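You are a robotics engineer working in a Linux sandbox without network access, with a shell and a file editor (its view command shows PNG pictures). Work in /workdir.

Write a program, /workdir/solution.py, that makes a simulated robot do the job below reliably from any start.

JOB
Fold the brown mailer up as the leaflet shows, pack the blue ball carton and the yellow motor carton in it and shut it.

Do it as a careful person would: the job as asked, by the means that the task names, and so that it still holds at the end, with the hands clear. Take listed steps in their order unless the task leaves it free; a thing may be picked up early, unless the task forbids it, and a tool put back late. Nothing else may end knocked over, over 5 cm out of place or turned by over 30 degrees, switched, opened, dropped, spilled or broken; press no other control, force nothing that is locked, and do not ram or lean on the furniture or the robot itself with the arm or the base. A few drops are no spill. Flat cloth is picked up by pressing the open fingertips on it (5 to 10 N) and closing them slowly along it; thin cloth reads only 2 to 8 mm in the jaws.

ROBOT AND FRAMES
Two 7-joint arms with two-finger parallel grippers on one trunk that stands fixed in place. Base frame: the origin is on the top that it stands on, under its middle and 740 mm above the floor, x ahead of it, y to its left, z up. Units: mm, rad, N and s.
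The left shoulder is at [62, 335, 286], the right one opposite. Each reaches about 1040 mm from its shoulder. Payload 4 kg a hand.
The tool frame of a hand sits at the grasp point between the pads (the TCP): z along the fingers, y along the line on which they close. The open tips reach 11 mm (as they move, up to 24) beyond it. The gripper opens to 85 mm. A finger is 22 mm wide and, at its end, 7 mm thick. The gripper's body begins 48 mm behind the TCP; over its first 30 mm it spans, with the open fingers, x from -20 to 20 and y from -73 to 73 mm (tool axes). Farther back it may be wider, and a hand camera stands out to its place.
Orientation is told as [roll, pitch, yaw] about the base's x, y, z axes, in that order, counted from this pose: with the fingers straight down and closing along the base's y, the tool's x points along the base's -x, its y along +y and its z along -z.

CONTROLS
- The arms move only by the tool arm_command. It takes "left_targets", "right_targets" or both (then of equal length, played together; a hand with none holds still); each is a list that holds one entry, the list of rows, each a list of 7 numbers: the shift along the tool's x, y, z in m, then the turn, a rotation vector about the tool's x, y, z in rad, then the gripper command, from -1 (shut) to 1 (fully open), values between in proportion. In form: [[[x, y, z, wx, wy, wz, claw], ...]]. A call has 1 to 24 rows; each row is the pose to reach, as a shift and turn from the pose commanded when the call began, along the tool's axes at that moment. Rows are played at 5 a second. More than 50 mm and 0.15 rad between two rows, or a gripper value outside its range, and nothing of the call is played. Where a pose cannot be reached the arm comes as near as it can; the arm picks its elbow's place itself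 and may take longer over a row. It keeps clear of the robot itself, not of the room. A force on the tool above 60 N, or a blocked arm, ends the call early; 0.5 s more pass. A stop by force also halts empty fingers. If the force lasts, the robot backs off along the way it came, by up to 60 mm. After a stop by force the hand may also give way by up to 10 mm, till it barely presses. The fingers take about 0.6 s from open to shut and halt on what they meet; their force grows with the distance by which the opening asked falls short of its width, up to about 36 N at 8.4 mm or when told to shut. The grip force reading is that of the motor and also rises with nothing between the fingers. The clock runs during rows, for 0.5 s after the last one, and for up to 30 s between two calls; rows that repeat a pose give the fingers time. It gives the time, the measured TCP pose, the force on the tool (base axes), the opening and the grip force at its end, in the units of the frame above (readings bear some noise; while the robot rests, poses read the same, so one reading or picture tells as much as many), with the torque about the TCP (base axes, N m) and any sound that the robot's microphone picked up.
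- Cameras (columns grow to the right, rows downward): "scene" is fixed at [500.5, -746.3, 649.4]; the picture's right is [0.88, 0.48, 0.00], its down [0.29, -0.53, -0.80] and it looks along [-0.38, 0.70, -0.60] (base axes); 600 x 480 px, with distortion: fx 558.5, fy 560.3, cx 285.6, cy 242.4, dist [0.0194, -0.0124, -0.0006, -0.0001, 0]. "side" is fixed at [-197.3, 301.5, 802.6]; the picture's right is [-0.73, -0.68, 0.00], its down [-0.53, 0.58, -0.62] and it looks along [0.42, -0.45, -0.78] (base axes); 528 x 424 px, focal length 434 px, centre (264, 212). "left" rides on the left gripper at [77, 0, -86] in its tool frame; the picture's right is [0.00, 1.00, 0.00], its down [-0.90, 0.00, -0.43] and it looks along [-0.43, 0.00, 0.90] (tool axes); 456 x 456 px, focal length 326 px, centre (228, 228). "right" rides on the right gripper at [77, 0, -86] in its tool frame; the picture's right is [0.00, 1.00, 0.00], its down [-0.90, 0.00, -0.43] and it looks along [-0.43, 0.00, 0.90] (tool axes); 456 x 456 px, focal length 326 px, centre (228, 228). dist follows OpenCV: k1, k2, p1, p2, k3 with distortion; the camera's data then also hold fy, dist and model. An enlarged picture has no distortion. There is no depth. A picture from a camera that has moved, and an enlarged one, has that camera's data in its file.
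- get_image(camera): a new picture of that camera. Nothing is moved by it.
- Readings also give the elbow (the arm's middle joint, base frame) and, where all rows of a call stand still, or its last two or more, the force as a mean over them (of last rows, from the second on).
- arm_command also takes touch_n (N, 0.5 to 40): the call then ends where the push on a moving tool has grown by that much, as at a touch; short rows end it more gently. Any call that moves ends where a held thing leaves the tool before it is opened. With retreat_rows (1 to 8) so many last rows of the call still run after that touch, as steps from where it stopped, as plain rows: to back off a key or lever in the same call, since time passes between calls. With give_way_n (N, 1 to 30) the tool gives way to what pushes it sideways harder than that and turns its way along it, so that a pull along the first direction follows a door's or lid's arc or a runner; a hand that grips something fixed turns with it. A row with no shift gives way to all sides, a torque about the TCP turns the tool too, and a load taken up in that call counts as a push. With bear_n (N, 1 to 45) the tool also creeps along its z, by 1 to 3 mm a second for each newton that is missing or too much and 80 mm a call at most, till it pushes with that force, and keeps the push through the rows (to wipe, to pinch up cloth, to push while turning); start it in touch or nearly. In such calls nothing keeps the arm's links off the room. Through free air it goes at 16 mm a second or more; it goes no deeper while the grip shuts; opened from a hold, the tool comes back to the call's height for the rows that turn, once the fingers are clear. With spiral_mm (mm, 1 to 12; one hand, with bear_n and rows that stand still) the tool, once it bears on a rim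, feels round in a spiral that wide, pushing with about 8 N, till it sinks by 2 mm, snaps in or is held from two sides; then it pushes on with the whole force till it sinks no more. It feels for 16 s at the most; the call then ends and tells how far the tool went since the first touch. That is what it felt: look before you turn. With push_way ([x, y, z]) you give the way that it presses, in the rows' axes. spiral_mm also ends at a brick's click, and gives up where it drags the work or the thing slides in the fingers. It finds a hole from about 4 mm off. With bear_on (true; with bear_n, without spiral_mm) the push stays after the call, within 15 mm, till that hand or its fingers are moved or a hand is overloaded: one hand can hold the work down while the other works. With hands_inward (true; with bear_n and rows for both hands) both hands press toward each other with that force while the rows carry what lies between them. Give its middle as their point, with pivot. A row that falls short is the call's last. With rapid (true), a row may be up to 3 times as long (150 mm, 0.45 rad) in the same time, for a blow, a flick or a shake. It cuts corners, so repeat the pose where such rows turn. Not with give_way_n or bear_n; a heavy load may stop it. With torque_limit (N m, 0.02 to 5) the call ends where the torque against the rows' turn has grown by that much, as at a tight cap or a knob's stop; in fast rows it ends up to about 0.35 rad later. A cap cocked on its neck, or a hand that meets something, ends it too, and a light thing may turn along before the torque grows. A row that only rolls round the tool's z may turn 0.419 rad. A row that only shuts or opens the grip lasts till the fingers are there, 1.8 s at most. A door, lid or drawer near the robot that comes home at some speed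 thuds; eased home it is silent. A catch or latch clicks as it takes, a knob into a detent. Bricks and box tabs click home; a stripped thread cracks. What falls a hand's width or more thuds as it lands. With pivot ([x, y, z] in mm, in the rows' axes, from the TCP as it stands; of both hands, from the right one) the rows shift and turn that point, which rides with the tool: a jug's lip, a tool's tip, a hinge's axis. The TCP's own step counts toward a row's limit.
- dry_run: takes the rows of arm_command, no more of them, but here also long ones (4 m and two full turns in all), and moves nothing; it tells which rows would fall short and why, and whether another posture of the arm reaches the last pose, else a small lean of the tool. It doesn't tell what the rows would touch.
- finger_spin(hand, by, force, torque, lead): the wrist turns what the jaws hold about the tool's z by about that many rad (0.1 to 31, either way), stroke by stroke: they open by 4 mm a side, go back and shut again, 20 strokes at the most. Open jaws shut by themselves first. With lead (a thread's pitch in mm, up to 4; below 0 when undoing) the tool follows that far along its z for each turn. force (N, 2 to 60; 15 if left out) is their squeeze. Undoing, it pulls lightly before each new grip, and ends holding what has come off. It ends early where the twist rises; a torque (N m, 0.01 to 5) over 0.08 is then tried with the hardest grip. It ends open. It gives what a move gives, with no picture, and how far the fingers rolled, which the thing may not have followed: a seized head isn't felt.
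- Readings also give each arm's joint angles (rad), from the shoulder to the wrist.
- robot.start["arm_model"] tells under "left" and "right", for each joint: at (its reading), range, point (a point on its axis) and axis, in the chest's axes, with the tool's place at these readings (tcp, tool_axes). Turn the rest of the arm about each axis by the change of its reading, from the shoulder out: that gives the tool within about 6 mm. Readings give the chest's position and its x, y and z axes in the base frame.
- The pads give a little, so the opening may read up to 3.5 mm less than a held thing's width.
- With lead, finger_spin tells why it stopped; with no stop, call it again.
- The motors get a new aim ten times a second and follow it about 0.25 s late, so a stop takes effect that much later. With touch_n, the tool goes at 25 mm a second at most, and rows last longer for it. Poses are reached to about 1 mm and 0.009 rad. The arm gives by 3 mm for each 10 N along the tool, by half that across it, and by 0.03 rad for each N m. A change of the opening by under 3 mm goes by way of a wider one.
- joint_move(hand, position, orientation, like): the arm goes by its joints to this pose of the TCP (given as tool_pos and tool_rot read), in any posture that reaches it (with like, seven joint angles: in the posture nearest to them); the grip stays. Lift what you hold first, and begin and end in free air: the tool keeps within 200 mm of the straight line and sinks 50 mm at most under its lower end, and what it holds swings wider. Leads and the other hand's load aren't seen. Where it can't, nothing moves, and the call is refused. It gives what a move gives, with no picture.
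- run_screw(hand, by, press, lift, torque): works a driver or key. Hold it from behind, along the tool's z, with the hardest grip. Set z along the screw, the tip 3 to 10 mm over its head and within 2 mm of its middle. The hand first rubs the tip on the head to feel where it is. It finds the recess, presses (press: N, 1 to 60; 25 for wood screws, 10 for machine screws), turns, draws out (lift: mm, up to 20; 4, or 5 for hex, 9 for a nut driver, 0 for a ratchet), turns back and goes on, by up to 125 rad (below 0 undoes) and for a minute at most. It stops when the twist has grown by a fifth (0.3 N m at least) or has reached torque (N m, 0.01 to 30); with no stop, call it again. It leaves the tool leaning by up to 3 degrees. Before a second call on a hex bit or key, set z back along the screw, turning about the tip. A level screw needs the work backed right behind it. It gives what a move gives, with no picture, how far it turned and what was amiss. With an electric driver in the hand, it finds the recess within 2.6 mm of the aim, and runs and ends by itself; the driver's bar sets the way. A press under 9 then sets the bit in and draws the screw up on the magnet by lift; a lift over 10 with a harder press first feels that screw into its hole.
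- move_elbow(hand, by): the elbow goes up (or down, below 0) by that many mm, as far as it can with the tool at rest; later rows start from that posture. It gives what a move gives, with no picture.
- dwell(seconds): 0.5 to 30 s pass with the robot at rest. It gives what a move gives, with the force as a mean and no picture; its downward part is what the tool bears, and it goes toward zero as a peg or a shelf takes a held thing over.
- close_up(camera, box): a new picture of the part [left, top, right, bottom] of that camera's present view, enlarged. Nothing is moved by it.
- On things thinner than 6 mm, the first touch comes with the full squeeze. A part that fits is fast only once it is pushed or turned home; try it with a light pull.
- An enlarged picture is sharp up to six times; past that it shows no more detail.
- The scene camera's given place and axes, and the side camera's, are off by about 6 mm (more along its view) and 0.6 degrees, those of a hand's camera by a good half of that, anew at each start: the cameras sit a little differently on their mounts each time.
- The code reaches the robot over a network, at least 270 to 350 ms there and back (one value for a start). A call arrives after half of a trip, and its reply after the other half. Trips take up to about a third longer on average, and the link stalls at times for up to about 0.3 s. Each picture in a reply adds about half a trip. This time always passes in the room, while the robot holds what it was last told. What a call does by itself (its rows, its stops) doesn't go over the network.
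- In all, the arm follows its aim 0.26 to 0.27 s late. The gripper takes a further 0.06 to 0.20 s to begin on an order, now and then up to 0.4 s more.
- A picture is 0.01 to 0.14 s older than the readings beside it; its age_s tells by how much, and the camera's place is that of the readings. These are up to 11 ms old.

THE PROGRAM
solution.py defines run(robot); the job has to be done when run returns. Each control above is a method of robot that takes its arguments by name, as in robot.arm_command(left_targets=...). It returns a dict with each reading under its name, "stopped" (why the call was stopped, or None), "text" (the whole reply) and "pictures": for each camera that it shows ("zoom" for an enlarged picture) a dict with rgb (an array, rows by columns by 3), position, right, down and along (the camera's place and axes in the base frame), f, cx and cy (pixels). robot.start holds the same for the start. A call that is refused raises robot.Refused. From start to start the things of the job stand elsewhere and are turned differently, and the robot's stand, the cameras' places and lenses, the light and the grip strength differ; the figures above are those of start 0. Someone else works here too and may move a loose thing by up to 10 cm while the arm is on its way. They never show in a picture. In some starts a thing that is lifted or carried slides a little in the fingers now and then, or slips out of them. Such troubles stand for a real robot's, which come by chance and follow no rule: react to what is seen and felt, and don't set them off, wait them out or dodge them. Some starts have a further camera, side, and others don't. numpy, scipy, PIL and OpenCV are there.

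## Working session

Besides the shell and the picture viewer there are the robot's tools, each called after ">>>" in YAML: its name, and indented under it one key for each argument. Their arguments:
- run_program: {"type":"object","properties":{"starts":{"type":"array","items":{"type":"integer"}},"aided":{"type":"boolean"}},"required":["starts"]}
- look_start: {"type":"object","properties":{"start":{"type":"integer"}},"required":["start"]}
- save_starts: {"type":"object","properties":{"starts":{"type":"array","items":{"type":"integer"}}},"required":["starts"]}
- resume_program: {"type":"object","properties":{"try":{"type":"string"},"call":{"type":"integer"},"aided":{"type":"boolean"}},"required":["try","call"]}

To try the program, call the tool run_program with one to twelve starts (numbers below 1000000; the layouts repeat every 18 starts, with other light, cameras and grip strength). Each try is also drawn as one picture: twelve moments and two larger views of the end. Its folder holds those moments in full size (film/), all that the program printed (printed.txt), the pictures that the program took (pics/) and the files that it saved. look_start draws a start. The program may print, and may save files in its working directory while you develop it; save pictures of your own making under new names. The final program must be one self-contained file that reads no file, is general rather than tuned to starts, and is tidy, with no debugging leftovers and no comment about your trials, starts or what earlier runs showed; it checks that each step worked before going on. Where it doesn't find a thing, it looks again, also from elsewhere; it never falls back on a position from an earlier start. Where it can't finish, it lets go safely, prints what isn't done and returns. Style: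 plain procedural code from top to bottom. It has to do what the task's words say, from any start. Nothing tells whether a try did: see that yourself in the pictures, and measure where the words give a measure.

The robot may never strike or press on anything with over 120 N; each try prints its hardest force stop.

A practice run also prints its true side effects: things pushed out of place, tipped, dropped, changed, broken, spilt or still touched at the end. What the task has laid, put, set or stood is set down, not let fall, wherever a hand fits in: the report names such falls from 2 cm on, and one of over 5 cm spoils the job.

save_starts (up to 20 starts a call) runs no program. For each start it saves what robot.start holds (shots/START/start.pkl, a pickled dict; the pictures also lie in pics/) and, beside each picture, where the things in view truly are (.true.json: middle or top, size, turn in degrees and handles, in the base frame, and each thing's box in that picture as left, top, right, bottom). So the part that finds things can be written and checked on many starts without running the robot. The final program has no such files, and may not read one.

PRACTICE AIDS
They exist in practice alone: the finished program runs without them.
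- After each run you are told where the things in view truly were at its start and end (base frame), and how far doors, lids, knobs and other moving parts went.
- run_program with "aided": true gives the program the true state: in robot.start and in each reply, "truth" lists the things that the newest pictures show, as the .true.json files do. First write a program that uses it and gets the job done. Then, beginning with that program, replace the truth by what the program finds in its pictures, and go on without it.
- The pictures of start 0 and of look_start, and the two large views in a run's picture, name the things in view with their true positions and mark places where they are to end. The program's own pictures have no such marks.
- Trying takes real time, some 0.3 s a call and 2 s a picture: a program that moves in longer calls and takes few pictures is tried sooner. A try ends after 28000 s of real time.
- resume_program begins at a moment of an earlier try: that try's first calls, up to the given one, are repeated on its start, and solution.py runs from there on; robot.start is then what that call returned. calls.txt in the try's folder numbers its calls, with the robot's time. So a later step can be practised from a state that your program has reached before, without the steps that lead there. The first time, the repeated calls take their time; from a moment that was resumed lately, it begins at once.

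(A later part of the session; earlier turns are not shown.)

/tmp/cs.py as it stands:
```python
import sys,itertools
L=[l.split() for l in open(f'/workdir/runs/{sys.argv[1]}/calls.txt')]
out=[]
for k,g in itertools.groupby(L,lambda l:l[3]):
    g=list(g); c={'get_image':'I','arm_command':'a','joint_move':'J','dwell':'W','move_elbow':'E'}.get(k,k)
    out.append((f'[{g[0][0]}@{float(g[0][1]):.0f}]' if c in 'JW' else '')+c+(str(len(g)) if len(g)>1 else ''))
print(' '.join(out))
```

```bash
cd /workdir; md5sum solution.py /tmp/solution_070.py; ls runs | tail -15; ls runs/070_start1054 runs/070_start1054/film; cat runs/070_start1054/printed.txt
```

```text
d2f181f16a5c7f8ef9c6f0dddf949a4b  solution.py
d2f181f16a5c7f8ef9c6f0dddf949a4b  /tmp/solution_070.py
067_start1042
068_start1042
069_start1034
070_start1050
070_start1051
070_start1052
070_start1053
070_start1054
070_start1055
070_start1056
070_start1057
070_start1058
070_start1059
070_start1060
070_start1061
runs/070_start1054:
calls.txt
film
film.png
pics
printed.txt
solution.py

runs/070_start1054/film:
00_0s.png
01_55s.png
02_104s.png
03_143s.png
04_219s.png
05_327s.png
06_448s.png
07_563s.png
08_627s.png
09_678s.png
10_724s.png
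11_835s.png
Trying again, since the card is not between the fingers.
Trying again, since the mailer was not found, or does not look as it should.
Trying again, since the mailer was not found, or does not look as it should.
Trying again, since the mailer was not found, or does not look as it should.
Stopped, since the mailer was not found, or does not look as it should. Not done: folding the first wing, folding the other wing, shutting the lid.
```

```bash
cd /workdir; wc -l src/*.py; cat src/f_steps.py
```

```text
  211 src/a_base.py
  132 src/b_motion.py
  385 src/c_plan.py
  175 src/d1_views.py
  189 src/d2_fit.py
  207 src/d3_look.py
  187 src/e_hold.py
  407 src/f_steps.py
  145 src/g_pack.py
   71 src/h_run.py
 2109 total


# ---------------------------------------------------------------- the walls

def lifting(u, deg, overlap):
    """Upright shut fingers with their narrow side against the edge of the front wall as it rises."""
    radius = 60.5 - overlap
    return tips(vec(u, -54 - radius * cos(deg), radius * sin(deg) - 0.5), lean(0, -V, -V), 0.0, CORNER)


def ploughing(u, f, deg, radius, tilt=38.0, turn=0.0):
    """Leaning shut fingers under the front wall (f = -1) or the back wall (f = 1) as it is folded by deg."""
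    way = f * cos(turn) * V + sin(turn) * U
    return tips(swung(vec(u, 54 * f, CARD / 2), f * V, deg, radius), lean(tilt, way, way), 0.0, CORNER)


def front_path(u, tilt, turn):
    """The fingers go down beside the front wall's edge, lift it, leave it and then push from under it."""
    edge = ((-0.7, -4.5), (-0.7, 9.5), (5, 9.5), (12, 9.5), (22, 9), (30, 8.5), (45, 7), (60, 5.5), (70, 4),
            (70, -12), (15, -25))
    under = [(12, 80)] + [(deg, 50) for deg in range(18, 147, 8)]
    return ([shifted(lifting(u, 0, -9.5), 9 * Z)] + [lifting(u, deg, overlap) for deg, overlap in edge]
            + [ploughing(u, -1, deg, radius, tilt, turn) for deg, radius in under])


def front_way(s):
    """The way to fold the front wall beside its notch, with the other hand pressing on the base right behind."""
    holds = {(turn, camera): [pressing(30 * s, 30 + abs(turn) / 4, lean(25, way, camera * way), 70)]
             for turn in (0, 25, -25, 50, -50) for way in [heading(90 + turn)] for camera in (1, -1)}
    return way_of(s, [(30 * s, -40, 0)], swept({'front': 30}, {'front': 90}, {'front': 145}), hold=holds,
                  work={turn: front_path(30 * s, 35, turn * s) for turn in (0, 30)})


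def raise_front():
    """Lifts the front wall by its edge, then folds it well past upright so that it stays up.

    Friction does the lifting, so the holding hand draws the blank towards the lifting fingers, and these go in farther
    if it gives way to them."""
    if folded('front'):
        return
    plan = arrange([front_way(s) for s in (1, -1)])
    holder, path = enter(plan, 'hold')
    bear_down(holder, path[0], 32)
    inward = heading(S.place[2] + 90)
    for _ in range(2):
        excess = (S.readings[holder + '_contact_force'] - 6.5 * inward) * vec(1, 1, 0)
        press(holder, 32, 1, shift=0.6 * excess, bear_on=True)
    hand, path = enter(plan, 'work')
    work(hand, path[1:3] + [path[2]] * 2, step=2.5)
    S.place = S.place + inward * np.clip(13 + inward @ S.readings[hand + '_contact_force'], 0, 4)
    work(hand, path[2:10], step=2.5)
    work(hand, path[10:14], step=10)
    work(hand, path[14:], step=8)
    wait(4)
    work(hand, path[:20:-1] + [shifted(path[20], -30 * V)], step=12)
    rise(hand)
    let_go()
    confirm({'front': 85})


def back_path(s, turn):
    """The fingers go in under the lid, raise it with the back wall and slide down to push on the wall itself."""
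    R = ploughing(0, 1, 0, 0, turn=turn)[1]
    spiral = ((20, 15, 198), (20, 30, 195), (20, 45, 192), (0, 60, 188), (0, 80, 175), (-20, 95, 150), (-20, 98, 120),
              (-20, 98, 80), (-20, 100, 50), (-20, 115, 50), (-20, 130, 52), (-20, 138, 54), (-20, 142, 54))
    return ([tips(vec(22 * s, v, z), R, 0.0, CORNER) for v, z in ((305, 30), (254, 16))]
            + [ploughing(u * s, 1, deg, radius, turn=turn) for u, deg, radius in spiral])


def tipping(key, s):
    """From a pinch on the front wall a hand tips the blank, lays it down again and opens to press on the base."""
    (u, tilt, camera), grip = key, GRIPS[key]
    return [grip, tilted(grip, 0, 14), tilted(grip, 25 * s, 14), tilted(grip, 0, 14), grip, opened(grip, 14),
            pressing(u, -37, lean(tilt / 2, U, camera * U), 50)]


def back_way(s):
    """The way to fold the back wall while the other hand presses on a side wall, after tipping the blank if need be.

    Tipping lets the lid stray to the lower side, so it needs more room there."""
    rising = swept({'back': 15}, {'back': 60}, {'back': 150})
    moving = np.vstack([rising, rising - 16 * s * U, grid((100 * s, 160 * s, 222 * s), (-55, 55), [50])])
    holds = {(turn, camera): [pressing(-150 * s, -10, lean(38, way, rot(Z, camera) @ way))]
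             for turn in (0, 30) for way in [-s * cos(turn) * U - sin(turn) * V] for camera in (0, 90, -90)}
    way = way_of(s, [(-150 * s, -10, 0), (0, 54, 0)], moving, work={turn: back_path(s, turn * s) for turn in (0, 25)},
                 hold_side=holds)
    if S.folds['back'] < 20:
        way.parts['hold'] = {key: tipping(key, s) for key in GRIPS if abs(key[0]) < 50}
    return way


def lift_lid(plan):
    """Gets a finger under the lid and creases the back wall.

    The finger stays there, or the lid's weight would tip the blank over."""
    holder, hold = plan.hand['hold'], plan.path['hold']
    hold_front(plan)
    work(holder, hold[1:3], step=10)
    check_pinch(holder)
    hand, path = enter(plan, 'work')
    work(hand, path[1:2], step=15)
    work(holder, hold[3:], step=10, turn=0.08)
    bear_down(holder, hold[-1], 18)
    work(hand, path[2:9], step=12)
    wait(3)
    work(hand, path[7:3:-1] + [shifted(path[4], -12 * Z)], step=20)
    let_go(80)
    S.holder = hand
    confirm({'back': 48})


def raise_back():
    """Folds the back wall well past upright, once more if it does not then stay upright."""
    for _ in range(3):
        if S.folds['back'] > 87:
            return
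        plan = arrange([back_way(s) for s in (1, -1)])
        if 'hold' in plan.path:
            lift_lid(plan)
        else:
            let_go()
        holder, path = enter(plan, 'hold_side')
        bear_down(holder, path[0], 25)
        hand, path = (plan.hand['work'], plan.path['work']) if 'hold' in plan.path else enter(plan, 'work')
        work(hand, path[4:], step=12)
        press(hand, 15, 10)
        depth = S.aim[hand][0][2] - 5.3
        for force in (25, 33, 33, 33, 38, 38, 42, 42):
            if S.aim[hand][0][2] > depth:
                press(hand, force, 7)
        wait(2)
        work(hand, path[:9:-1] + [shifted(path[10], 90 * V)], step=12)
        rise(hand)
        let_go()
        S.folds.update({('back ear', 1): -25, ('back ear', -1): -25})
        confirm({'back': 88, 'front': 70})


def sweeping(s, f, crease, radius, gain, deg):
    """Leaning shut fingers on the outer face of an ear or wing with an upright crease, as it is folded by deg."""
    turn = -5 + min(deg, 150) * gain
    way = s * cos(turn) * U - f * sin(turn) * V
    R, face = lean(38, way, way), s * sin(deg) * U + f * cos(deg) * V
    point = crease + radius * (s * cos(deg) * U - f * sin(deg) * V) + face * (CARD / 2 + 6.3 * abs(face @ R[:, 1]))
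    return tips(point, R, 0.0, CORNER)


def sweep_path(s, f, crease, radius, gain, most):
    """The fingers come in from the side, behind an ear or wing, and take it round its crease."""
    arc = [sweeping(s, f, crease, radius, gain, deg) for deg in np.linspace(0, most, 13)]
    behind = shifted(arc[0], 32 * f * V)
    return [shifted(behind, 60 * s * U), behind] + arc


def sweep(hand, path, s, seconds):
    """Folds an ear or wing far past square, so that it springs back to square, and leaves it."""
    work(hand, path[:2], step=25)
    work(hand, path[2:], step=9)
    wait(seconds)
    work(hand, [path[12], path[10], path[8], shifted(path[8], 70 * s * U)], step=20)


def ear_paths(s):
    return (sweep_path(s, 1, vec(90.2 * s, 54, 28), 33, 0.28, 165),
            sweep_path(s, -1, vec(90.2 * s, -54, 28), 33, 0.16, 150))


def fold_ears():
    """Folds in the two ears of one side, if there is a side whose wall lies flat and whose ears stand out."""
    sides = [s for s in (1, -1)
             if S.folds['outer', s] < 15 and min(S.folds['back ear', s], S.folds['front ear', s]) < 72]
    if not sides:
        return
    plan = arrange([way_of(s, work={0: sum(ear_paths(s), [])}, hold=grips_opposite(s)) for s in sides])
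    hold_front(plan)
    hand, _ = enter(plan, 'work')
    for path in ear_paths(plan.side):
        sweep(hand, path, plan.side, 2)
    rise(hand)
    confirm({('back ear', plan.side): 86, ('front ear', plan.side): 82})


def nudge_path(u, turn):
    """A push that sets the back wall upright, so that its ears lie low enough for a side wall to go over them."""
    arc = [ploughing(u, 1, deg, 50, turn=turn) for deg in (70, 95, 80)]
    away = shifted(arc[0], 90 * V)
    return [away, shifted(arc[0], 10 * V)] + arc[1:] + [away]


def side_pose(s, point, opening, tilt, finger):
    """A hand at a side wall; point is the outer face of its inner finger (-1) or the pad of its outer finger (1)."""
    R = lean(tilt, s * U, -V)
    outward = np.sign(R[:, 1] @ (s * U))
    return tips(point, R, opening, outward * finger * (opening / 2 + 6.3 * (finger < 0)) * V)


def side_paths(s):
    """The paths that get under a side wall, raise it, crease its top down on the ears and roll the rest over them."""
    crease = vec(93 * s, -8, CARD / 2)
    under = [side_pose(s, vec(238 * s, -8, 25), 0, 25, -1), side_pose(s, vec(203 * s, -8, 12), 0, 38, -1)]
    rising = [side_pose(s, swung(crease, s * U, deg, radius), opening, 38, -1) for deg, radius, opening in
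              ((25, 106, 0), (50, 104, 0), (70, 100, 0), (70, 100, 28), (70, 100, 55), (85, 98, 55))]
    rolling = [side_pose(s, vec(u * s, -8, z), opening, tilt, 1) for u, z, opening, tilt in
               ((115, 52, 55, 38), (97, 44, 55, 38), (97, 54, 28, 34), (96, 46, 20, 22), (96, 38, 34, 14),
                (95, 30, 38, 0), (95, 20, 36, 0), (95, 13, 30, 0), (95, 12, 20, 0))]
    return under, rising, rolling


def raise_side(plan):
    """Tips the mailer to get a finger under a side wall, and raises that wall."""
    s, holder, grip = plan.side, S.holder, GRIPS[S.grip]
    under, rising, _ = side_paths(s)
    if 'nudge' in plan.path:
        hand, path = enter(plan, 'nudge')
        work(hand, path[1:2], step=25)
        work(hand, path[2:3], step=6)
        work(hand, path[3:4], step=2)
        work(hand, path[4:], step=20)
    hand, _ = enter(plan, 'work')
    work(holder, [tilted(grip, 12 * s)], step=10, turn=0.08)
    check_pinch(holder)
    work(hand, under[1:], step=15)
    work(holder, [grip], step=10, turn=0.08)
    work(hand, rising, step=11)
    S.folds['outer', s] = 82
    S.folds = match_mailer(views_of(spots(mailer_points(S.folds), S.place)), [('outer', s)]).folds
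    if S.folds['outer', s] < 15:
        raise Failed('the side wall did not come up')


def squeeze_side(hand, grip):
    """Shuts the fingers on a rolled side wall. If its tabs catch on the base, the hand eases up and shuts anew."""
    for height in (2, 7, 11):
        work(hand, [opened(shifted(grip, height * Z), opening) for opening in (20, 20, 12, 6, 0, 0)], step=3)
        if width(hand) < 13:
            return


def lock_side(hand, s):
    """Rolls a raised side wall over the ears, squeezes it, drags its tabs to their slots and presses them home."""
    rolling, grip, clicks = side_paths(s)[2], side_pose(s, vec(94.5 * s, -8, 12), 9, 0, 1), S.clicks
    S.folds.update({('outer', s): 50, ('top', s): 40, ('inner', s): 60})
    work(hand, rolling[:2], step=6)
    work(hand, rolling[2:4], step=2.5, turn=0.05)
    work(hand, rolling[4:6], step=4, turn=0.06)
    work(hand, rolling[6:], step=3)
    squeeze_side(hand, grip)
    work(hand, [opened(grip, 7)] * 3 + [opened(shifted(grip, -7 * Z), 7)], step=2)
    work(hand, [opened(grip, 7), opened(grip, 40)], step=4)
    over = tips(vec(88 * s, -8, 82), grip[1])
    work(hand, [opened(over, 40), over, over], step=20)
    for v in (0, 24, -20):
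        top = shifted(over, v * V - 20 * Z)
        work(hand, [shifted(top, 9 * Z)], step=15)
        work(hand, [top], step=3)
        press(hand, 20, 8)
        work(hand, [shifted(top, 15 * Z)], step=10)
        if S.clicks >= clicks + 2:
            break
    if S.clicks == clicks:
        raise Failed('the tabs of a side wall did not click home')
    rise(hand)


def roll_side():
    """Locks one side wall over its ears. A try that fails may push the ears out, so they are then folded anew."""
    fold_ears()
    ways = []
    for s in (s for s in (1, -1) if s not in S.locked):
        holds = {key: path + [tilted(path[0], 12 * s)] for key, path in grips_opposite(s).items()}
        ways.append(way_of(s, [(85 * s, 0, 0), (-93 * s, -20, 0)], grid((160 * s, 222 * s), (-55, 0, 55), [30]),
                           work={0: sum(side_paths(s), [])}, hold=holds))
        if not S.locked:
            ways[-1].parts['nudge'] = {turn: nudge_path(30 * s, turn * s) for turn in (0, 30, 55)}
    plan = arrange(ways)
    s = plan.side
    hold_front(plan)
    try:
        raise_side(plan)
        lock_side(plan.hand['work'], s)
    except Failed:
        S.folds.update({('front ear', s): 62, ('back ear', s): 62})
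        raise
    S.folds.update({('top', s): 85, ('inner', s): 95, ('front ear', s): 90, ('back ear', s): 90})
    confirm({('outer', s): 90})
    S.locked.append(s)


# ---------------------------------------------------------------- the lid

LID_HINGE = vec(0, 57.5, 62)
FLAP_HINGE = vec(0, 62, 166.3)


def wing_path(s):
    return sweep_path(s, 1, vec(82.5 * s, 61, 122), 36, 0.35, 172)


def lid_grip(u, height, tilt, camera):
    return tips(vec(u, FLAP_HINGE[1], height), lean(tilt, U, camera * U))


def over_lid(grip):
    """The open hand above the upright lid."""
    return opened(shifted(grip, (250 - grip[0][2]) * Z), 85)


def pinch_lid(plan, part):
    """Lowers the open fingers over the upright lid and shuts them on it. Returns the hand."""
    hand, (_, grip, *_) = enter(plan, part)
    if work(hand, [opened(grip, 85)], step=8, touch_n=12):
        raise Failed('the fingers came down on the flap')
    work(hand, [opened(grip, opening) for opening in (70, 55, 40, 28, 16, 8, 0, 0, 0)])
    check_pinch(hand)
    return hand


def fold_wing():
    """One hand holds the lid by its top while the other folds a wing."""
    ways = []
    for s in (s for s in (1, -1) if not folded(('wing', s))):
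        grips = {(tilt, camera): lid_grip(0, 152, -s * tilt, camera) for tilt in (0, 12) for camera in (1, -1)}
        holds = {key: [over_lid(grip), grip] for key, grip in grips.items()}
        ways.append(way_of(s, work={0: wing_path(s)}, hold_lid=holds))
    if not ways:
        return
    plan = arrange(ways)
    let_go()
    S.holder = pinch_lid(plan, 'hold_lid')
    hand, path = enter(plan, 'work')
    sweep(hand, path, plan.side, 5)
    rise(hand)
    let_go(50)
    confirm({('wing', plan.side): 95})


def bending(camera, deg):
    """The pinch on the flap with the flap bent forward by deg."""
    (p, R, _), T = lid_grip(0, 175, 0, camera), rot(U, deg)
    return FLAP_HINGE + T @ (p - FLAP_HINGE), T @ R, 0.0


def bend_flap(plan):
    """Creases the flap so that it stays bent forward by about 40 degrees."""
    hand, path = pinch_lid(plan, 'bend'), plan.path['bend']
    S.folds['flap'] = 15
    work(hand, path[2:], step=10, turn=0.09)
    wait(5)
    check_pinch(hand)
    S.folds['flap'] = 40
    work(hand, [path[7], path[6], path[5], opened(path[5], 30)], step=10, turn=0.09)
    work(hand, [opened(shifted(path[5], -70 * path[5][1][:, 2]), 30)], step=15)


def on_lid(deg, along):
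    """A point of the lid once it has come down by deg from upright, and the way that its outer face looks."""
    return LID_HINGE + along * (cos(deg) * Z - sin(deg) * V), cos(deg) * V + sin(deg) * Z


def touching(point, face, finger, opening, tilt, camera):
    """An open hand whose front (-1) or rear (1) fingertip touches the card at point."""
    R = lean(tilt, -V, camera * U)
    offset = vec(0, finger * np.sign(R[1, 1]) * (opening / 2 + 3.15), -3.15)
    return tips(point + (CARD / 2 + 3.15) * face, R, opening, offset)


def tuck_path(camera):
    """The front finger leads the flap's edge in behind the front wall; then the rear finger takes the lid down."""
    path = []
    for lid, flap, along, opening, tilt in (
            (-6, 15, 45, 30, 15), (-2, 42, 45, 30, 15), (14, 46, 44, 35, 15), (30, 50, 42, 45, 15),
            (42, 60, 39, 45, 22), (47, 75, 37, 45, 30), (48, 95, 35, 45, 32), (49, 114, 34, 45, 32),
            (57, 114, 34, 45, 31), (64, 114, 34, 45, 30)):
        point, face = on_lid(lid + flap, along)
        path.append(touching(point - LID_HINGE + on_lid(lid, 104.3)[0], face, -1, opening, tilt, camera))
    return path + [touching(*on_lid(lid, along), 1, opening, tilt, camera) for lid, along, opening, tilt in
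                   ((68, 63, 45, 20), (71, 62, 70, 10), (80, 62, 72, 8), (90, 62, 72, 8), (94, 62, 72, 8))]


def shut_lid():
    """With one finger behind the mailer, the other hand bends the flap, tucks it in and presses the lid down."""
    if S.folds['lid'] > 84 and S.folds['flap'] > 70:
        return
    backs = {turn: ploughing(0, 1, 84, 34, 45, turn) for turn in (0, 30, -30)}
    plan = arrange([way_of(
        on_bench=grid((-93, 93), (-54, 54), [0]),
        bend={camera: [over_lid(bending(camera, 0))] + [bending(camera, deg) for deg in range(0, 71, 10)]
              for camera in (1, -1)},
        tuck={camera: tuck_path(camera) for camera in (1, -1)},
        hold_back={turn: [shifted(pose, 45 * V), pose] for turn, pose in backs.items()})])
    let_go()
    holder, path = enter(plan, 'hold_back')
    S.holder = holder
    work(holder, [shifted(path[1], 8 * V)], step=15)
    work(holder, path[1:], step=3)
    if S.folds['flap'] < 34:
        bend_flap(plan)
    hand, path = enter(plan, 'tuck')
    for pose in path[1:]:
        work(hand, [pose], step=6, turn=0.07)
    wait(5)
    work(hand, [shifted(path[-1], 60 * Z)], step=8)
    rise(hand)
    work(holder, plan.path['hold_back'][:1], step=15)
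    let_go()
    S.folds['flap'] = 90
    confirm({'lid': 91}, 10)
```

View /workdir/runs/070_start1054/film.png

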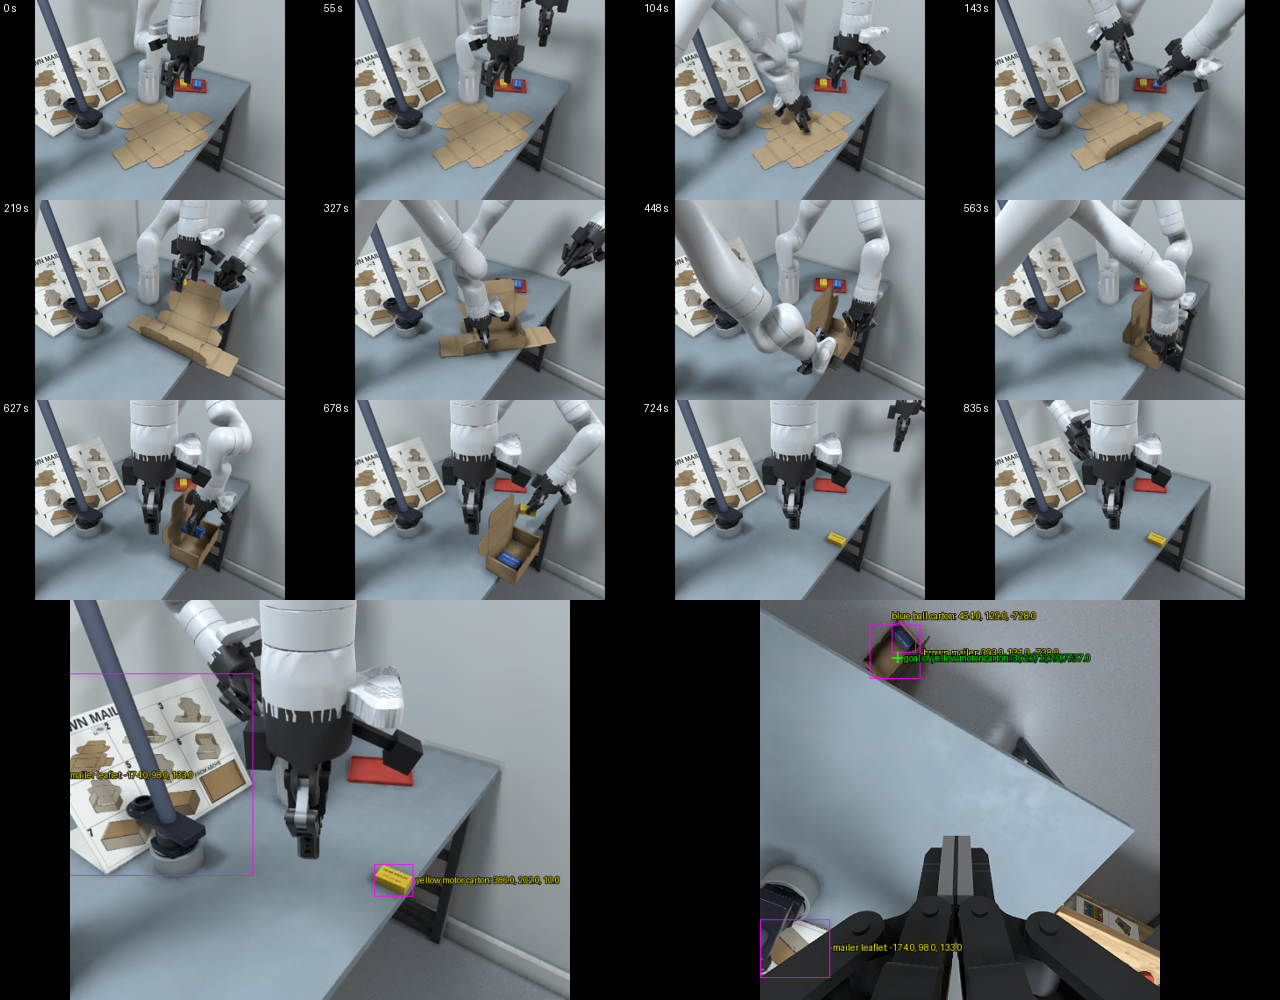

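```bash
cd /workdir; python3 /tmp/cs.py 070_start1054 | tail -130; ls runs/070_start1054/pics | tail -40
```

```text
I4 [5@6]J a I a I a I a I a I a I3 [20@40]J a [22@55]J a I a I a I a I a I a I3 [37@84]J I4 a5 [47@104]J a6 [54@132]W a5 I4 [64@157]J2 I4 a5 I3 a [79@185]J a7 [87@210]W a4 I4 [96@228]J a9 [106@256]W a4 I4 [115@280]J I4 a5 I3 [128@297]J a3 [132@310]W a3 [136@322]W a2 I3 a E a I3 a3 [151@349]J2 I4 a3 [160@369]J a3 [164@382]W a3 [168@394]W a2 I3 a I3 [178@412]J2 a6 [186@436]J a5 I3 a13 I3 a3 [214@500]J2 I4 a3 [223@520]J a5 I4 a17 I4 a3 I3 [260@593]J I [262@600]J a I a4 [269@616]J a3 E a2 I4 a4 I6 a [291@651]J I [293@657]J a I a7 E a I4 a4 I3 a [317@701]J2 I4 a5 [328@723]J I4 [333@731]J I [335@741]J I [337@752]J2 I4 [343@763]J I [345@772]J2 I5 [352@792]J2 I [355@803]J I [357@812]J I4 [362@820]J I [364@829]J2 I
367_right.json
367_right.png
369_left.json
369_left.png
372_scene.json
372_scene.png
373_side.json
373_side.png
374_left.json
374_left.png
375_right.json
375_right.png
377_left.json
377_left.png
380_left.json
380_left.png
381_scene.json
381_scene.png
382_side.json
382_side.png
383_left.json
383_left.png
384_right.json
384_right.png
388_left.json
388_left.png
390_left.json
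390_left.png
392_scene.json
392_scene.png
393_side.json
393_side.png
394_left.json
394_left.png
395_right.json
395_right.png
397_left.json
397_left.png
400_left.json
400_left.png
```

```bash
cd /workdir; cat src/a_base.py src/b_motion.py src/e_hold.py src/h_run.py
```

```text
"""Folds the brown mailer, packs the two cartons in it and shuts it.

Lengths are in mm, angles in degrees and forces in N unless a name says otherwise.
The mailer's own frame has u along its long walls, v towards the lid and z up.
A place is (x, y, yaw) of that frame on the bench; a pose is (position, axes, opening) of a hand.
"""
from contextlib import suppress
from itertools import groupby, product
from types import SimpleNamespace

import cv2
import numpy as np
from scipy.sparse import coo_matrix
from scipy.sparse.csgraph import dijkstra
from scipy.spatial import cKDTree
from scipy.spatial.transform import Rotation

U, V, Z = np.eye(3)
HANDS = ('left', 'right')
SIDE = {'left': 1, 'right': -1}
OTHER = {'left': 'right', 'right': 'left'}
DOWN = np.diag([-1.0, 1.0, -1.0])       # the tool's axes at zero roll, pitch and yaw
UPPER_ARM, FOREARM, HAND_LENGTH = 421.0, 314.4, 309.5
CORNER = np.array([-11.0, 0.0, 0.0])    # the fingertips' narrow edge, on the side away from the camera
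CLEAR = 300.0                           # a hand at this height passes over everything on the bench
CARD = 3.0
CARTONS = {'blue': (72.0, 44.0, 17.0), 'yellow': (62.0, 36.0, 20.0)}
TRAY_FLOOR = 4.0
BENCH = np.array([800.0, 1260.0])       # depth and length
EASEL = (420.0, 195.0, 270.0)           # the leaflet's stand, whose face leans back by 26 degrees

S = SimpleNamespace()                   # what is known of the robot, the room and the mailer


class Failed(Exception):
    """A step did not come out as it should."""


class Blocked(Failed):
    """An arm could not go where it should."""


# ---------------------------------------------------------------- geometry

def vec(*values):
    return np.array(values, float)


def cos(deg):
    return np.cos(np.radians(deg))


def sin(deg):
    return np.sin(np.radians(deg))


def wrap(angle, half=180.0):
    return (angle + half) % (2 * half) - half


def dot(a, b):
    return np.einsum('...i,...i->...', a, b)


def length(v):
    return np.sqrt(dot(v, v))


def unit(v):
    v = np.asarray(v, float)
    return v / np.maximum(length(v), 1e-9)[..., None]


def rot(axis, deg):
    return cv2.Rodrigues(unit(axis) * np.radians(deg))[0]


def heading(deg):
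    return np.stack([cos(deg), sin(deg), 0 * cos(deg)], -1)


def bearing(v):
    return np.degrees(np.arctan2(v[..., 1], v[..., 0]))


def grid(*ranges):
    return np.stack(np.meshgrid(*ranges, indexing='ij'), -1).reshape(-1, len(ranges)).astype(float)


def axes(z, x):
    """Axes with this z, and with x as near to the one given as can be."""
    z = unit(z)
    x = unit(x - z * dot(x, z))
    return np.column_stack([x, np.cross(z, x), z])


def lean(deg, way, camera):
    """Axes of a hand that points down, its wrist leaning towards way and its camera facing camera."""
    return axes(-(cos(deg) * Z + sin(deg) * unit(way)), camera)


def tip_length(opening):
    """How far the fingertips reach beyond the grasp point."""
    return np.sqrt(57.5 ** 2 - (opening / 2 - 5.5) ** 2) - 33.2


def tips(point, R, opening=0.0, offset=(0, 0, 0)):
    """The pose that puts a spot of the fingertips, offset from their middle, at point."""
    return np.asarray(point, float) - R @ (vec(0, 0, tip_length(opening)) + offset), R, opening


def shifted(pose, shift):
    return pose[0] + shift, pose[1], pose[2]


def opened(pose, opening):
    return pose[0], pose[1], opening


def above(pose):
    return shifted(pose, Z * max(0.0, CLEAR - pose[0][2]))


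def frames(places):
    """Origins and axes of one place or of an array of places."""
    places = np.asarray(places, float)
    u, v = heading(places[..., 2]), heading(places[..., 2] + 90)
    return places * vec(1, 1, 0), np.stack([u, v, np.cross(u, v)], -1)


def placed(pose, place=None):
    """A pose in the mailer's frame, told in the base frame."""
    origin, M = frames(S.place if place is None else place)
    return origin + M @ pose[0], M @ pose[1], pose[2]


def spots(points, places):
    """Where points of a thing lie when it stands at these places."""
    origin, M = frames(places)
    return origin[..., None, :] + points @ np.swapaxes(M, -1, -2)


def apart(a, b):
    return length((a - b)[..., :2]) + 2 * np.abs(wrap((a - b)[..., 2]))


def unplaced(pose):
    origin, M = frames(S.place)
    return M.T @ (pose[0] - origin), M.T @ pose[1], pose[2]


# ---------------------------------------------------------------- the mailer

def rectangle(u0, u1, v0, v1):
    return [(u0, v0), (u1, v0), (u1, v1), (u0, v1)]


def make_panels():
    """Each panel's parent, a point on its crease, the crease's direction and its outline on the flat blank."""
    panels = {
        'base': (None, (0, 0), (1, 0), rectangle(-93, 93, -54, 54)),
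        'front': ('base', (0, -54), (-1, 0), rectangle(-90.2, 90.2, -114.5, -54)),
        'back': ('base', (0, 54), (1, 0), rectangle(-90.2, 90.2, 54, 115)),
        'lid': ('back', (0, 115), (1, 0), rectangle(-82.5, 82.5, 115, 219.3)),
        'flap': ('lid', (0, 219.3), (1, 0), [(-77.7, 219.3), (77.7, 219.3), (77.7, 254), (71, 268), (57, 274.3),
                                             (-57, 274.3), (-71, 268), (-77.7, 254)])}
    ear = [(90.2, 57), (136.5, 57), (139.7, 60), (139.7, 97), (114.5, 111), (90.2, 112.5)]
    wing = [(82.5, 117.5), (97, 122), (110, 130), (123, 145), (134, 162), (134, 194.5), (82.5, 212)]
    for s in (1, -1):
        for name, parent, crease, outline in (
                ('front ear', 'front', 90.2, [(u, -v) for u, v in ear]),
                ('back ear', 'back', 90.2, ear),
                ('outer', 'base', 93, rectangle(93, 154.3, -55.3, 55.3)),
                ('top', ('outer', s), 154.3, rectangle(154.3, 160.7, -51, 51)),
                ('inner', ('top', s), 160.7, [(160.7, -51), (219.5, -48), (219.5, 48), (160.7, 51)]),
                ('front tab', ('inner', s), 219.5, rectangle(219.5, 222.5, -37.5, -19)),
                ('back tab', ('inner', s), 219.5, rectangle(219.5, 222.5, 19, 37.5)),
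                ('wing', 'lid', 82.5, wing)):
            panels[name, s] = (parent, (s * crease, 0), (0, -s), [(s * u, v) for u, v in outline])
    return panels


PANELS = make_panels()
FLAT = dict.fromkeys(PANELS, 0.0)


def panel_frames(folds):
    """The turn and shift that take each panel from the flat blank to where these folds put it."""
    result = {}
    for name, (parent, point, way, _) in PANELS.items():
        R, t = result.get(parent, (np.eye(3), np.zeros(3)))
        Q, crease = rot(vec(*way, 0), folds.get(name, 0.0)), vec(*point, CARD / 2)
        result[name] = R @ Q, t + R @ (crease - Q @ crease)
    return result


def mailer_points(folds):
    """Points along the edges of all panels, in the mailer's frame."""
    points = []
    for name, (R, t) in panel_frames(folds).items():
        corners = np.array([(u, v, CARD / 2) for u, v in PANELS[name][3]]) @ R.T + t
        for a, b in zip(corners, np.roll(corners, 1, 0)):
            points.extend(np.linspace(a, b, int(length(b - a) / 40) + 1, endpoint=False))
    points = np.array(points)
    return points[np.unique(np.round(points / 14), axis=0, return_index=True)[1]]


def swung(crease, outward, deg, radius):
    """A point on the outer face of a panel that has been folded up by deg."""
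    return crease + radius * (cos(deg) * outward + sin(deg) * Z) + CARD / 2 * (sin(deg) * outward - cos(deg) * Z)


# ---------------------------------------------------------------- moving the arms

def call(control, **arguments):
    """Uses one of the robot's controls, and keeps its readings and the count of the clicks that it heard."""
    reply = getattr(S.robot, control)(**arguments)
    S.readings.update(reply)
    S.clicks += sum(line.count('click') for line in reply['text'].split('\n') if line.startswith('heard'))
    return reply


def width(hand):
    return S.readings[hand + '_grip_width']


def measured(hand):
    R = Rotation.from_euler('xyz', S.readings[hand + '_tool_rot']).as_matrix() @ DOWN
    return np.array(S.readings[hand + '_tool_pos'], float), R, S.aim[hand][2]


def between(a, b, step, turn):
    """Evenly spaced poses after a up to b, at most step (mm) and turn (rad) apart."""
    spin = Rotation.from_matrix(a[1].T @ b[1]).as_rotvec()
    count = int(max(length(b[0] - a[0]) / step, length(spin) / turn)) + 1
    return [(a[0] + (b[0] - a[0]) * t, a[1] @ Rotation.from_rotvec(spin * t).as_matrix(), a[2] + (b[2] - a[2]) * t)
            for t in np.arange(1, count + 1) / count]


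def arm_along(hand, rows):
    """The balls that stand for an arm, as it is now and as it will follow these rows."""
    p, R = (np.array([[row[i] for row in [S.aim[hand]] + rows]]) for i in (0, 1))
    return follow(hand, np.array([S.readings[hand + '_joint angles']]), p, R)[1][0]


def clear_rows(hand, rows):
    """As many of these rows as an arm can follow before its elbow drifts close to a wall."""
    room = edge_distance(arm_along(hand, rows)[:, 1:4], S.walls).min(-1)
    return rows[:np.argmax(np.r_[room[1:] < min(105, room[0] - 3), True])]


def glide(hand, poses, step=45.0, turn=0.14, **options):
    """Moves a hand through poses in the base frame. Returns whether a touch ended the move."""
    rows = []
    for pose in poses:
        rows += between(rows[-1] if rows else S.aim[hand], pose, step, turn)
    while rows:
        if len(clear_rows(hand, rows[:24])) < len(rows[:4]):
            call('move_elbow', hand=hand, by=100)
        part, (p, R, _) = clear_rows(hand, rows[:24]), S.aim[hand]
        if not part:
            raise Blocked(f'the {hand} elbow is too close to a wall')
        targets = [[*map(float, R.T @ (q - p) / 1000), *map(float, Rotation.from_matrix(R.T @ Q).as_rotvec()),
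                    float(np.clip(opening / 42.5 - 1, -1, 1))] for q, Q, opening in part]
        stopped = call('arm_command', **{hand + '_targets': [targets]}, **options)['stopped'] or ''
        S.aim[hand] = part[-1]
        now = measured(hand)
        astray = length(now[0] - part[-1][0]) > 22 or np.trace(now[1].T @ part[-1][1]) < 2.97
        if stopped or astray or 'bear_n' in options:
            S.aim[hand] = now
        if 'left the tool' in stopped:
            if hand == S.carrier:
                raise Failed('the carton has slipped out of the fingers')
            rest = rows[min(int(np.argmin([length(row[0] - now[0]) for row in part])) + 1, len(rows) - 1):]
            rows = between(now, rest[0], step, turn) + rest[1:]
        elif stopped and 'touch_n' in options:
            return True
        elif stopped or (astray and 'bear_n' not in options):
            raise Blocked(f'the {hand} hand did not get through' + (f' ({stopped})' if stopped else ''))
        else:
            rows = rows[len(part):]
    return False


def work(hand, poses, step=45.0, turn=0.14, **options):
    """Moves a hand through poses in the mailer's frame."""
    return glide(hand, [placed(pose) for pose in poses], step, turn, **options)


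def press(hand, force, rows, shift=0.0, **options):
    """A hand that touches something presses straight down on it for so many rows, and then moves by shift."""
    poses = [S.aim[hand]] * rows + [shifted(S.aim[hand], shift)]
    glide(hand, poses, step=7, bear_n=force, push_way=(S.aim[hand][1].T @ -Z).tolist(), **options)


def set_grip(hand, opening):
    glide(hand, [opened(S.aim[hand], opening)])


def wait(seconds):
    call('dwell', seconds=seconds)


def rise(hand):
    """Takes a hand straight up until it is above everything on the bench, or as far as that way is free."""
    if S.aim[hand][0][2] < CLEAR - 30:
        with suppress(Blocked):
            glide(hand, [above(S.aim[hand])])
        S.aim[hand] = measured(hand)


def swing_to(hand, pose, swivel):
    """Goes to a pose in free air by the joints, with the elbow swung as planned."""
    goal = np.clip(posture(hand, pose[0], pose[1], swivel)[0], -3.05, 3.05)
    for tries in range(3):
        with suppress(S.robot.Refused):
            for p, R, like in detours(hand, goal)[tries] + [(pose[0], pose[1], goal)]:
                reply = call('joint_move', hand=hand, position=p.tolist(), like=like.tolist(),
                             orientation=Rotation.from_matrix(R @ DOWN).as_euler('xyz').tolist())
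                S.aim[hand] = measured(hand)
                if reply['stopped']:
                    raise Blocked(f'the {hand} arm was stopped on its way ({reply["stopped"]})')
            return
    if arms_gap(arm_along(hand, between(S.aim[hand], pose, 45, 0.14)), arm_now(OTHER[hand])[None]) < 0:
        raise Blocked(f'the other arm is in the way of the {hand} one')
    glide(hand, [opened(pose, S.aim[hand][2])])


def travel(hand, pose, swivel=0.0):
    """Goes up, over everything and straight down to a pose in the base frame."""
    rise(hand)
    swing_to(hand, above(pose), swivel)
    if pose[0][2] < CLEAR or abs(pose[2] - S.aim[hand][2]) > 1:
        glide(hand, [opened(S.aim[hand], pose[2]), pose, pose])


def lead(hand, poses, step):
    """Moves a hand that holds something through many poses, and undoes the elbow's drift to one side on the way."""
    for first in range(0, len(poses), 3):
        glide(hand, poses[first:first + 3], step)
        p, R, _ = measured(hand)
        if length(S.readings[hand + '_elbow'] - posture(hand, p, R, 0.0)[1]) > 75:
            call('move_elbow', hand=hand, by=100)


# ---------------------------------------------------------------- holding and placing the mailer

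def front_grip(u, tilt, camera):
    """A pinch on the front wall; tilt leans the wrist towards +u, and camera is the side that the camera faces."""
    return tips(vec(u, -54, 27), lean(tilt, U, camera * U))


GRIPS = {(u * s, tilt * s, camera): front_grip(u * s, tilt * s, camera)
         for u, tilt in ((58, 10), (48, 24), (30, 0)) for s in (1, -1) for camera in (1, -1)}


def grips_opposite(s):
    return {key: [grip] for key, grip in GRIPS.items() if key[0] * s < -40}


def tilted(grip, roll, pitch=0.0):
    """The grip with the mailer's side at +u raised by roll and its lid raised by pitch."""
    T, foot = rot(V, -roll) @ rot(U, pitch), vec(-93 * np.sign(roll), -54, 0)
    return foot + T @ (grip[0] - foot) + Z, T @ grip[1], grip[2]


def approach(hand, pose, swivel, balls):
    """Brings a hand down to a pose in the mailer's frame. A mailer that nobody holds is looked at first."""
    if S.holder is None:
        park(OTHER[hand], balls)
    rise(hand)
    swing_to(hand, above(placed(pose)), swivel)
    if S.holder is None:
        expected = S.place
        look(quick=True)
        if apart(expected, S.place) > 15:
            raise Failed('the mailer has been moved')
    work(hand, [above(pose), pose, pose])


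def enter(plan, part):
    """Brings the hand for a part of the plan to the start of its path, and returns that hand and that path."""
    approach(plan.hand[part], plan.path[part][0], plan.swivel[part], plan.balls[part])
    return plan.hand[part], plan.path[part]


def check_pinch(hand):
    if not 0.8 < width(hand) < 7:
        raise Failed('the card is not between the fingers')


def take_hold(hand, key, swivel, balls):
    """Lowers the open fingers over the front wall, which may lean out, and shuts them on it."""
    if (hand, key) == (S.holder, S.grip):
        return
    let_go()
    grip, out = GRIPS[key], 0 if S.locked else 30
    astride = opened(shifted(grip, -out / 2 * V), 34 + out)
    approach(hand, shifted(astride, 50 * Z), swivel, balls)
    if work(hand, [astride], step=6, touch_n=12):
        raise Failed('the fingers came down on the front wall')
    S.holder, S.grip, S.folds['front'] = hand, key, 90
    work(hand, [opened(grip, 32), opened(grip, 18), grip, grip, grip])
    check_pinch(hand)


def hold_front(plan):
    take_hold(plan.hand['hold'], plan.key['hold'], plan.swivel['hold'], plan.balls['hold'])


def let_go(opening=30.0):
    """The hand that holds the mailer, if any, lets go and rises."""
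    if S.grip and not S.locked:
        S.folds['front'] = 78
    hand, S.holder, S.grip = S.holder, None, None
    if hand:
        if S.aim[hand][2] < opening and width(hand) > 0.8:
            set_grip(hand, opening)
        glide(hand, [shifted(S.aim[hand], 50 * Z)], step=20)
        rise(hand)


def pressing(u, v, R, opening=0.0):
    """The pose with the lowest corner of the fingertips a little above a spot of the flat card."""
    down = R.T @ -Z
    corner = vec(11 * np.clip(down[0] * 50, -1, 1), (opening / 2 + 3.3) * np.clip(down[1] * 50, -1, 1), -3)
    return tips(vec(u, v, 13), R, opening, corner + 3 * unit(down * vec(0, 1, 1)))


def touch_card(hand, pose):
    if not work(hand, [shifted(pose, -16 * Z)], step=2, touch_n=2):
        raise Failed('the fingers did not meet the card')
    S.holder = hand


def bear_down(hand, pose, force):
    """A hand that stands at a pressing pose presses the card on the bench and keeps pressing."""
    touch_card(hand, pose)
    for _ in range(3):
        press(hand, force, 3, bear_on=True)
        if S.readings[hand + '_contact_force'][2] > 0.6 * force:
            return
    raise Failed('the holding hand does not press on the card')


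def place_in(hand, grip):
    """The place of a thing that a hand holds with this grip."""
    p, R, _ = S.aim[hand]
    M = R @ grip[1].T
    return vec(*(p - M @ grip[0])[:2], bearing(M[:, 0]))


def slide(hand, key, places):
    """Slides the mailer through these places by its front wall."""
    balls = np.vstack(ease_at(hand, [above(GRIPS[key]), GRIPS[key]], places, swivels=(0,))[2])
    if (hand, key) == (S.holder, S.grip):
        park(OTHER[hand], balls)
    take_hold(hand, key, 0.0, balls)
    places = places + np.linspace(1, 0, len(places))[:, None] * wrap(S.place - places[0])
    poses = [placed(shifted(GRIPS[key], Z), place) for place in places[1:]] + [placed(GRIPS[key], places[-1])]
    try:
        lead(hand, poses, 25)
    finally:
        S.place = place_in(hand, GRIPS[key])
    check_pinch(hand)
    look()
    if apart(S.place, places[-1]) > 30:
        raise Failed('the mailer did not follow the hand')


def plan_here(ways):
    return choose(ways, S.place[None], np.zeros(1))


def drag(goal):
    """Draws the flat blank some way towards goal with a fingertip, which slips on it for half of its stroke."""
    shift = unplaced((goal * vec(1, 1, 0), DOWN, 0))[0]
    shift *= min(1, 65 / length(shift))
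    starts = {(turn, camera): pressing(*-0.4 * shift[:2], lean(30, heading(turn), camera * heading(turn)))
              for turn in range(0, 360, 30) for camera in (1, -1)}
    plan = plan_here([way_of(work={key: [pose, shifted(pose, 1.8 * shift)] for key, pose in starts.items()})])
    if plan.margin < -15:
        raise Failed('no hand reaches the flat blank')
    hand, path = enter(plan, 'work')
    touch_card(hand, path[0])
    press(hand, 8, 3, shift=frames(S.place)[1] @ (1.8 * shift))
    let_go()
    S.place = S.place + (goal - S.place) * min(1, 65 / apart(goal, S.place))
    look()


def arrange_flat(ways):
    """Picks a way to do a step on the flat blank, which has no handle, and drags it only if it has to."""
    plan = plan_here(ways)
    for _ in range(6):
        if plan.score > 3:
            break
        places = S.place + grid(range(-180, 181, 12), range(-180, 181, 12), [0])
        places = places[(footing(places) > 10) | (apart(places, S.place) < 1)]
        other = choose(ways, places, apart(places, S.place) / 5 + 10)
        if other.score <= plan.score:
            break
        drag(other.place)
        plan = plan_here(ways)
    return plan


def arrange_folded(ways):
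    """Picks a way to do a step, and first slides the mailer if there is a better place for it."""
    plan, legs = plan_here(ways), []
    grips = {(hand, key): [above(grip), grip] for hand in HANDS for key, grip in GRIPS.items()}
    for spacing in (30, 18):
        if plan.margin >= 20 and plan.score > -10:
            break
        chart = explore(S.place, spacing, footing, grips, (S.holder, S.grip))
        reached = np.isfinite(chart.cost[0]) & (footing(chart.places) > 8)
        other = choose(ways, chart.places[reached], chart.cost[0, reached]) if reached.any() else plan
        if other.score > plan.score:
            plan, legs = other, legs_to(chart, other.place, (other.hand.get('hold'), other.key.get('hold')))
    for (hand, key), places in legs:
        slide(hand, key, places)
    return plan


def arrange(ways):
    """Picks a way to do a step and brings the mailer to its place for that."""
    plan = arrange_folded(ways) if folded('front') else arrange_flat(ways)
    if plan.margin < -15:
        raise Failed('the arms cannot reach the mailer as this step needs')
    return plan


# ---------------------------------------------------------------- the job

def back_off():
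    """Lets go and takes both hands up, each first back along its fingers, the holding one last."""
    for hand in sorted(HANDS, key=lambda hand: hand == S.holder):
        S.aim[hand] = p, R, opening = measured(hand)
        if p[2] < CLEAR - 30:
            try:
                if width(hand) > max(opening, 0) + 0.8:
                    set_grip(hand, width(hand) + 16)
                glide(hand, [shifted(S.aim[hand], -50 * R[:, 2])], step=12)
                rise(hand)
            except (Failed, S.robot.Refused) as trouble:
                print(f'The {hand} hand could not back off: {trouble}')
    S.holder = S.grip = S.carrier = None
    try:
        stand_clear()
    except (Failed, S.robot.Refused) as trouble:
        print(f'The hands could not stand clear: {trouble}')


def persist(step, *arguments):
    """Does a step. After a failure it lets go, looks again and starts anew, elsewhere if an arm was blocked."""
    S.shunned, trusted = [], () if step is shut_lid else ('lid', 'flap')
    for attempts_left in range(4, -1, -1):
        try:
            if attempts_left < 4 and step is not survey:
                look([name for name in fold_leeway() if name[0] != 'inner' and name not in trusted])
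            return step(*arguments)
        except (Failed, S.robot.Refused) as trouble:
            if isinstance(trouble, Blocked):
                S.shunned.append(S.place)
            back_off()
            if not attempts_left:
                raise Failed(trouble)
            print(f'Trying again, since {trouble}.')


def begin(robot):
    """Sets up what is known before the first look."""
    S.robot, S.readings, S.model, S.clicks = robot, dict(robot.start), robot.start['arm_model'], 0
    S.holder = S.grip = S.carrier = S.lifted = None
    S.place, S.folds, S.locked, S.cartons, S.packed = vec(250, 0, 90), dict(FLAT), [], {}, {}
    S.blocks, S.edges, S.walls = {}, [(Z, 5000.0)], [(Z, 5000.0)]
    S.aim = {hand: (None, None, min(width(hand), 85.0)) for hand in HANDS}
    S.aim = {hand: measured(hand) for hand in HANDS}
    S.mounts = {name: np.zeros(len(MOUNT_LEEWAY)) for name in robot.start['pictures']}
    S.casts = {name: np.zeros(2, np.float32) for name in S.mounts}
    for name, picture in robot.start['pictures'].items():
        balance([view_of(name, picture)])


JOB = (('finding the blank', survey), ('raising the front wall', raise_front), ('raising the back wall', raise_back),
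       ('folding in the first two ears', fold_ears), ('folding in the other two ears', fold_ears),
       ('locking the first side wall', roll_side), ('locking the other side wall', roll_side),
       ('packing the blue carton', pack, 'blue'), ('packing the yellow carton', pack, 'yellow'),
       ('folding the first wing', fold_wing), ('folding the other wing', fold_wing), ('shutting the lid', shut_lid))


def run(robot):
    begin(robot)
    for done, (_, step, *arguments) in enumerate(JOB):
        try:
            persist(step, *arguments)
        except Failed as trouble:
            print(f'Stopped, since {trouble}. Not done: ' + ', '.join(entry[0] for entry in JOB[done:]) + '.')
            return
    back_off()
    print('The mailer is folded, packed and shut.')
```

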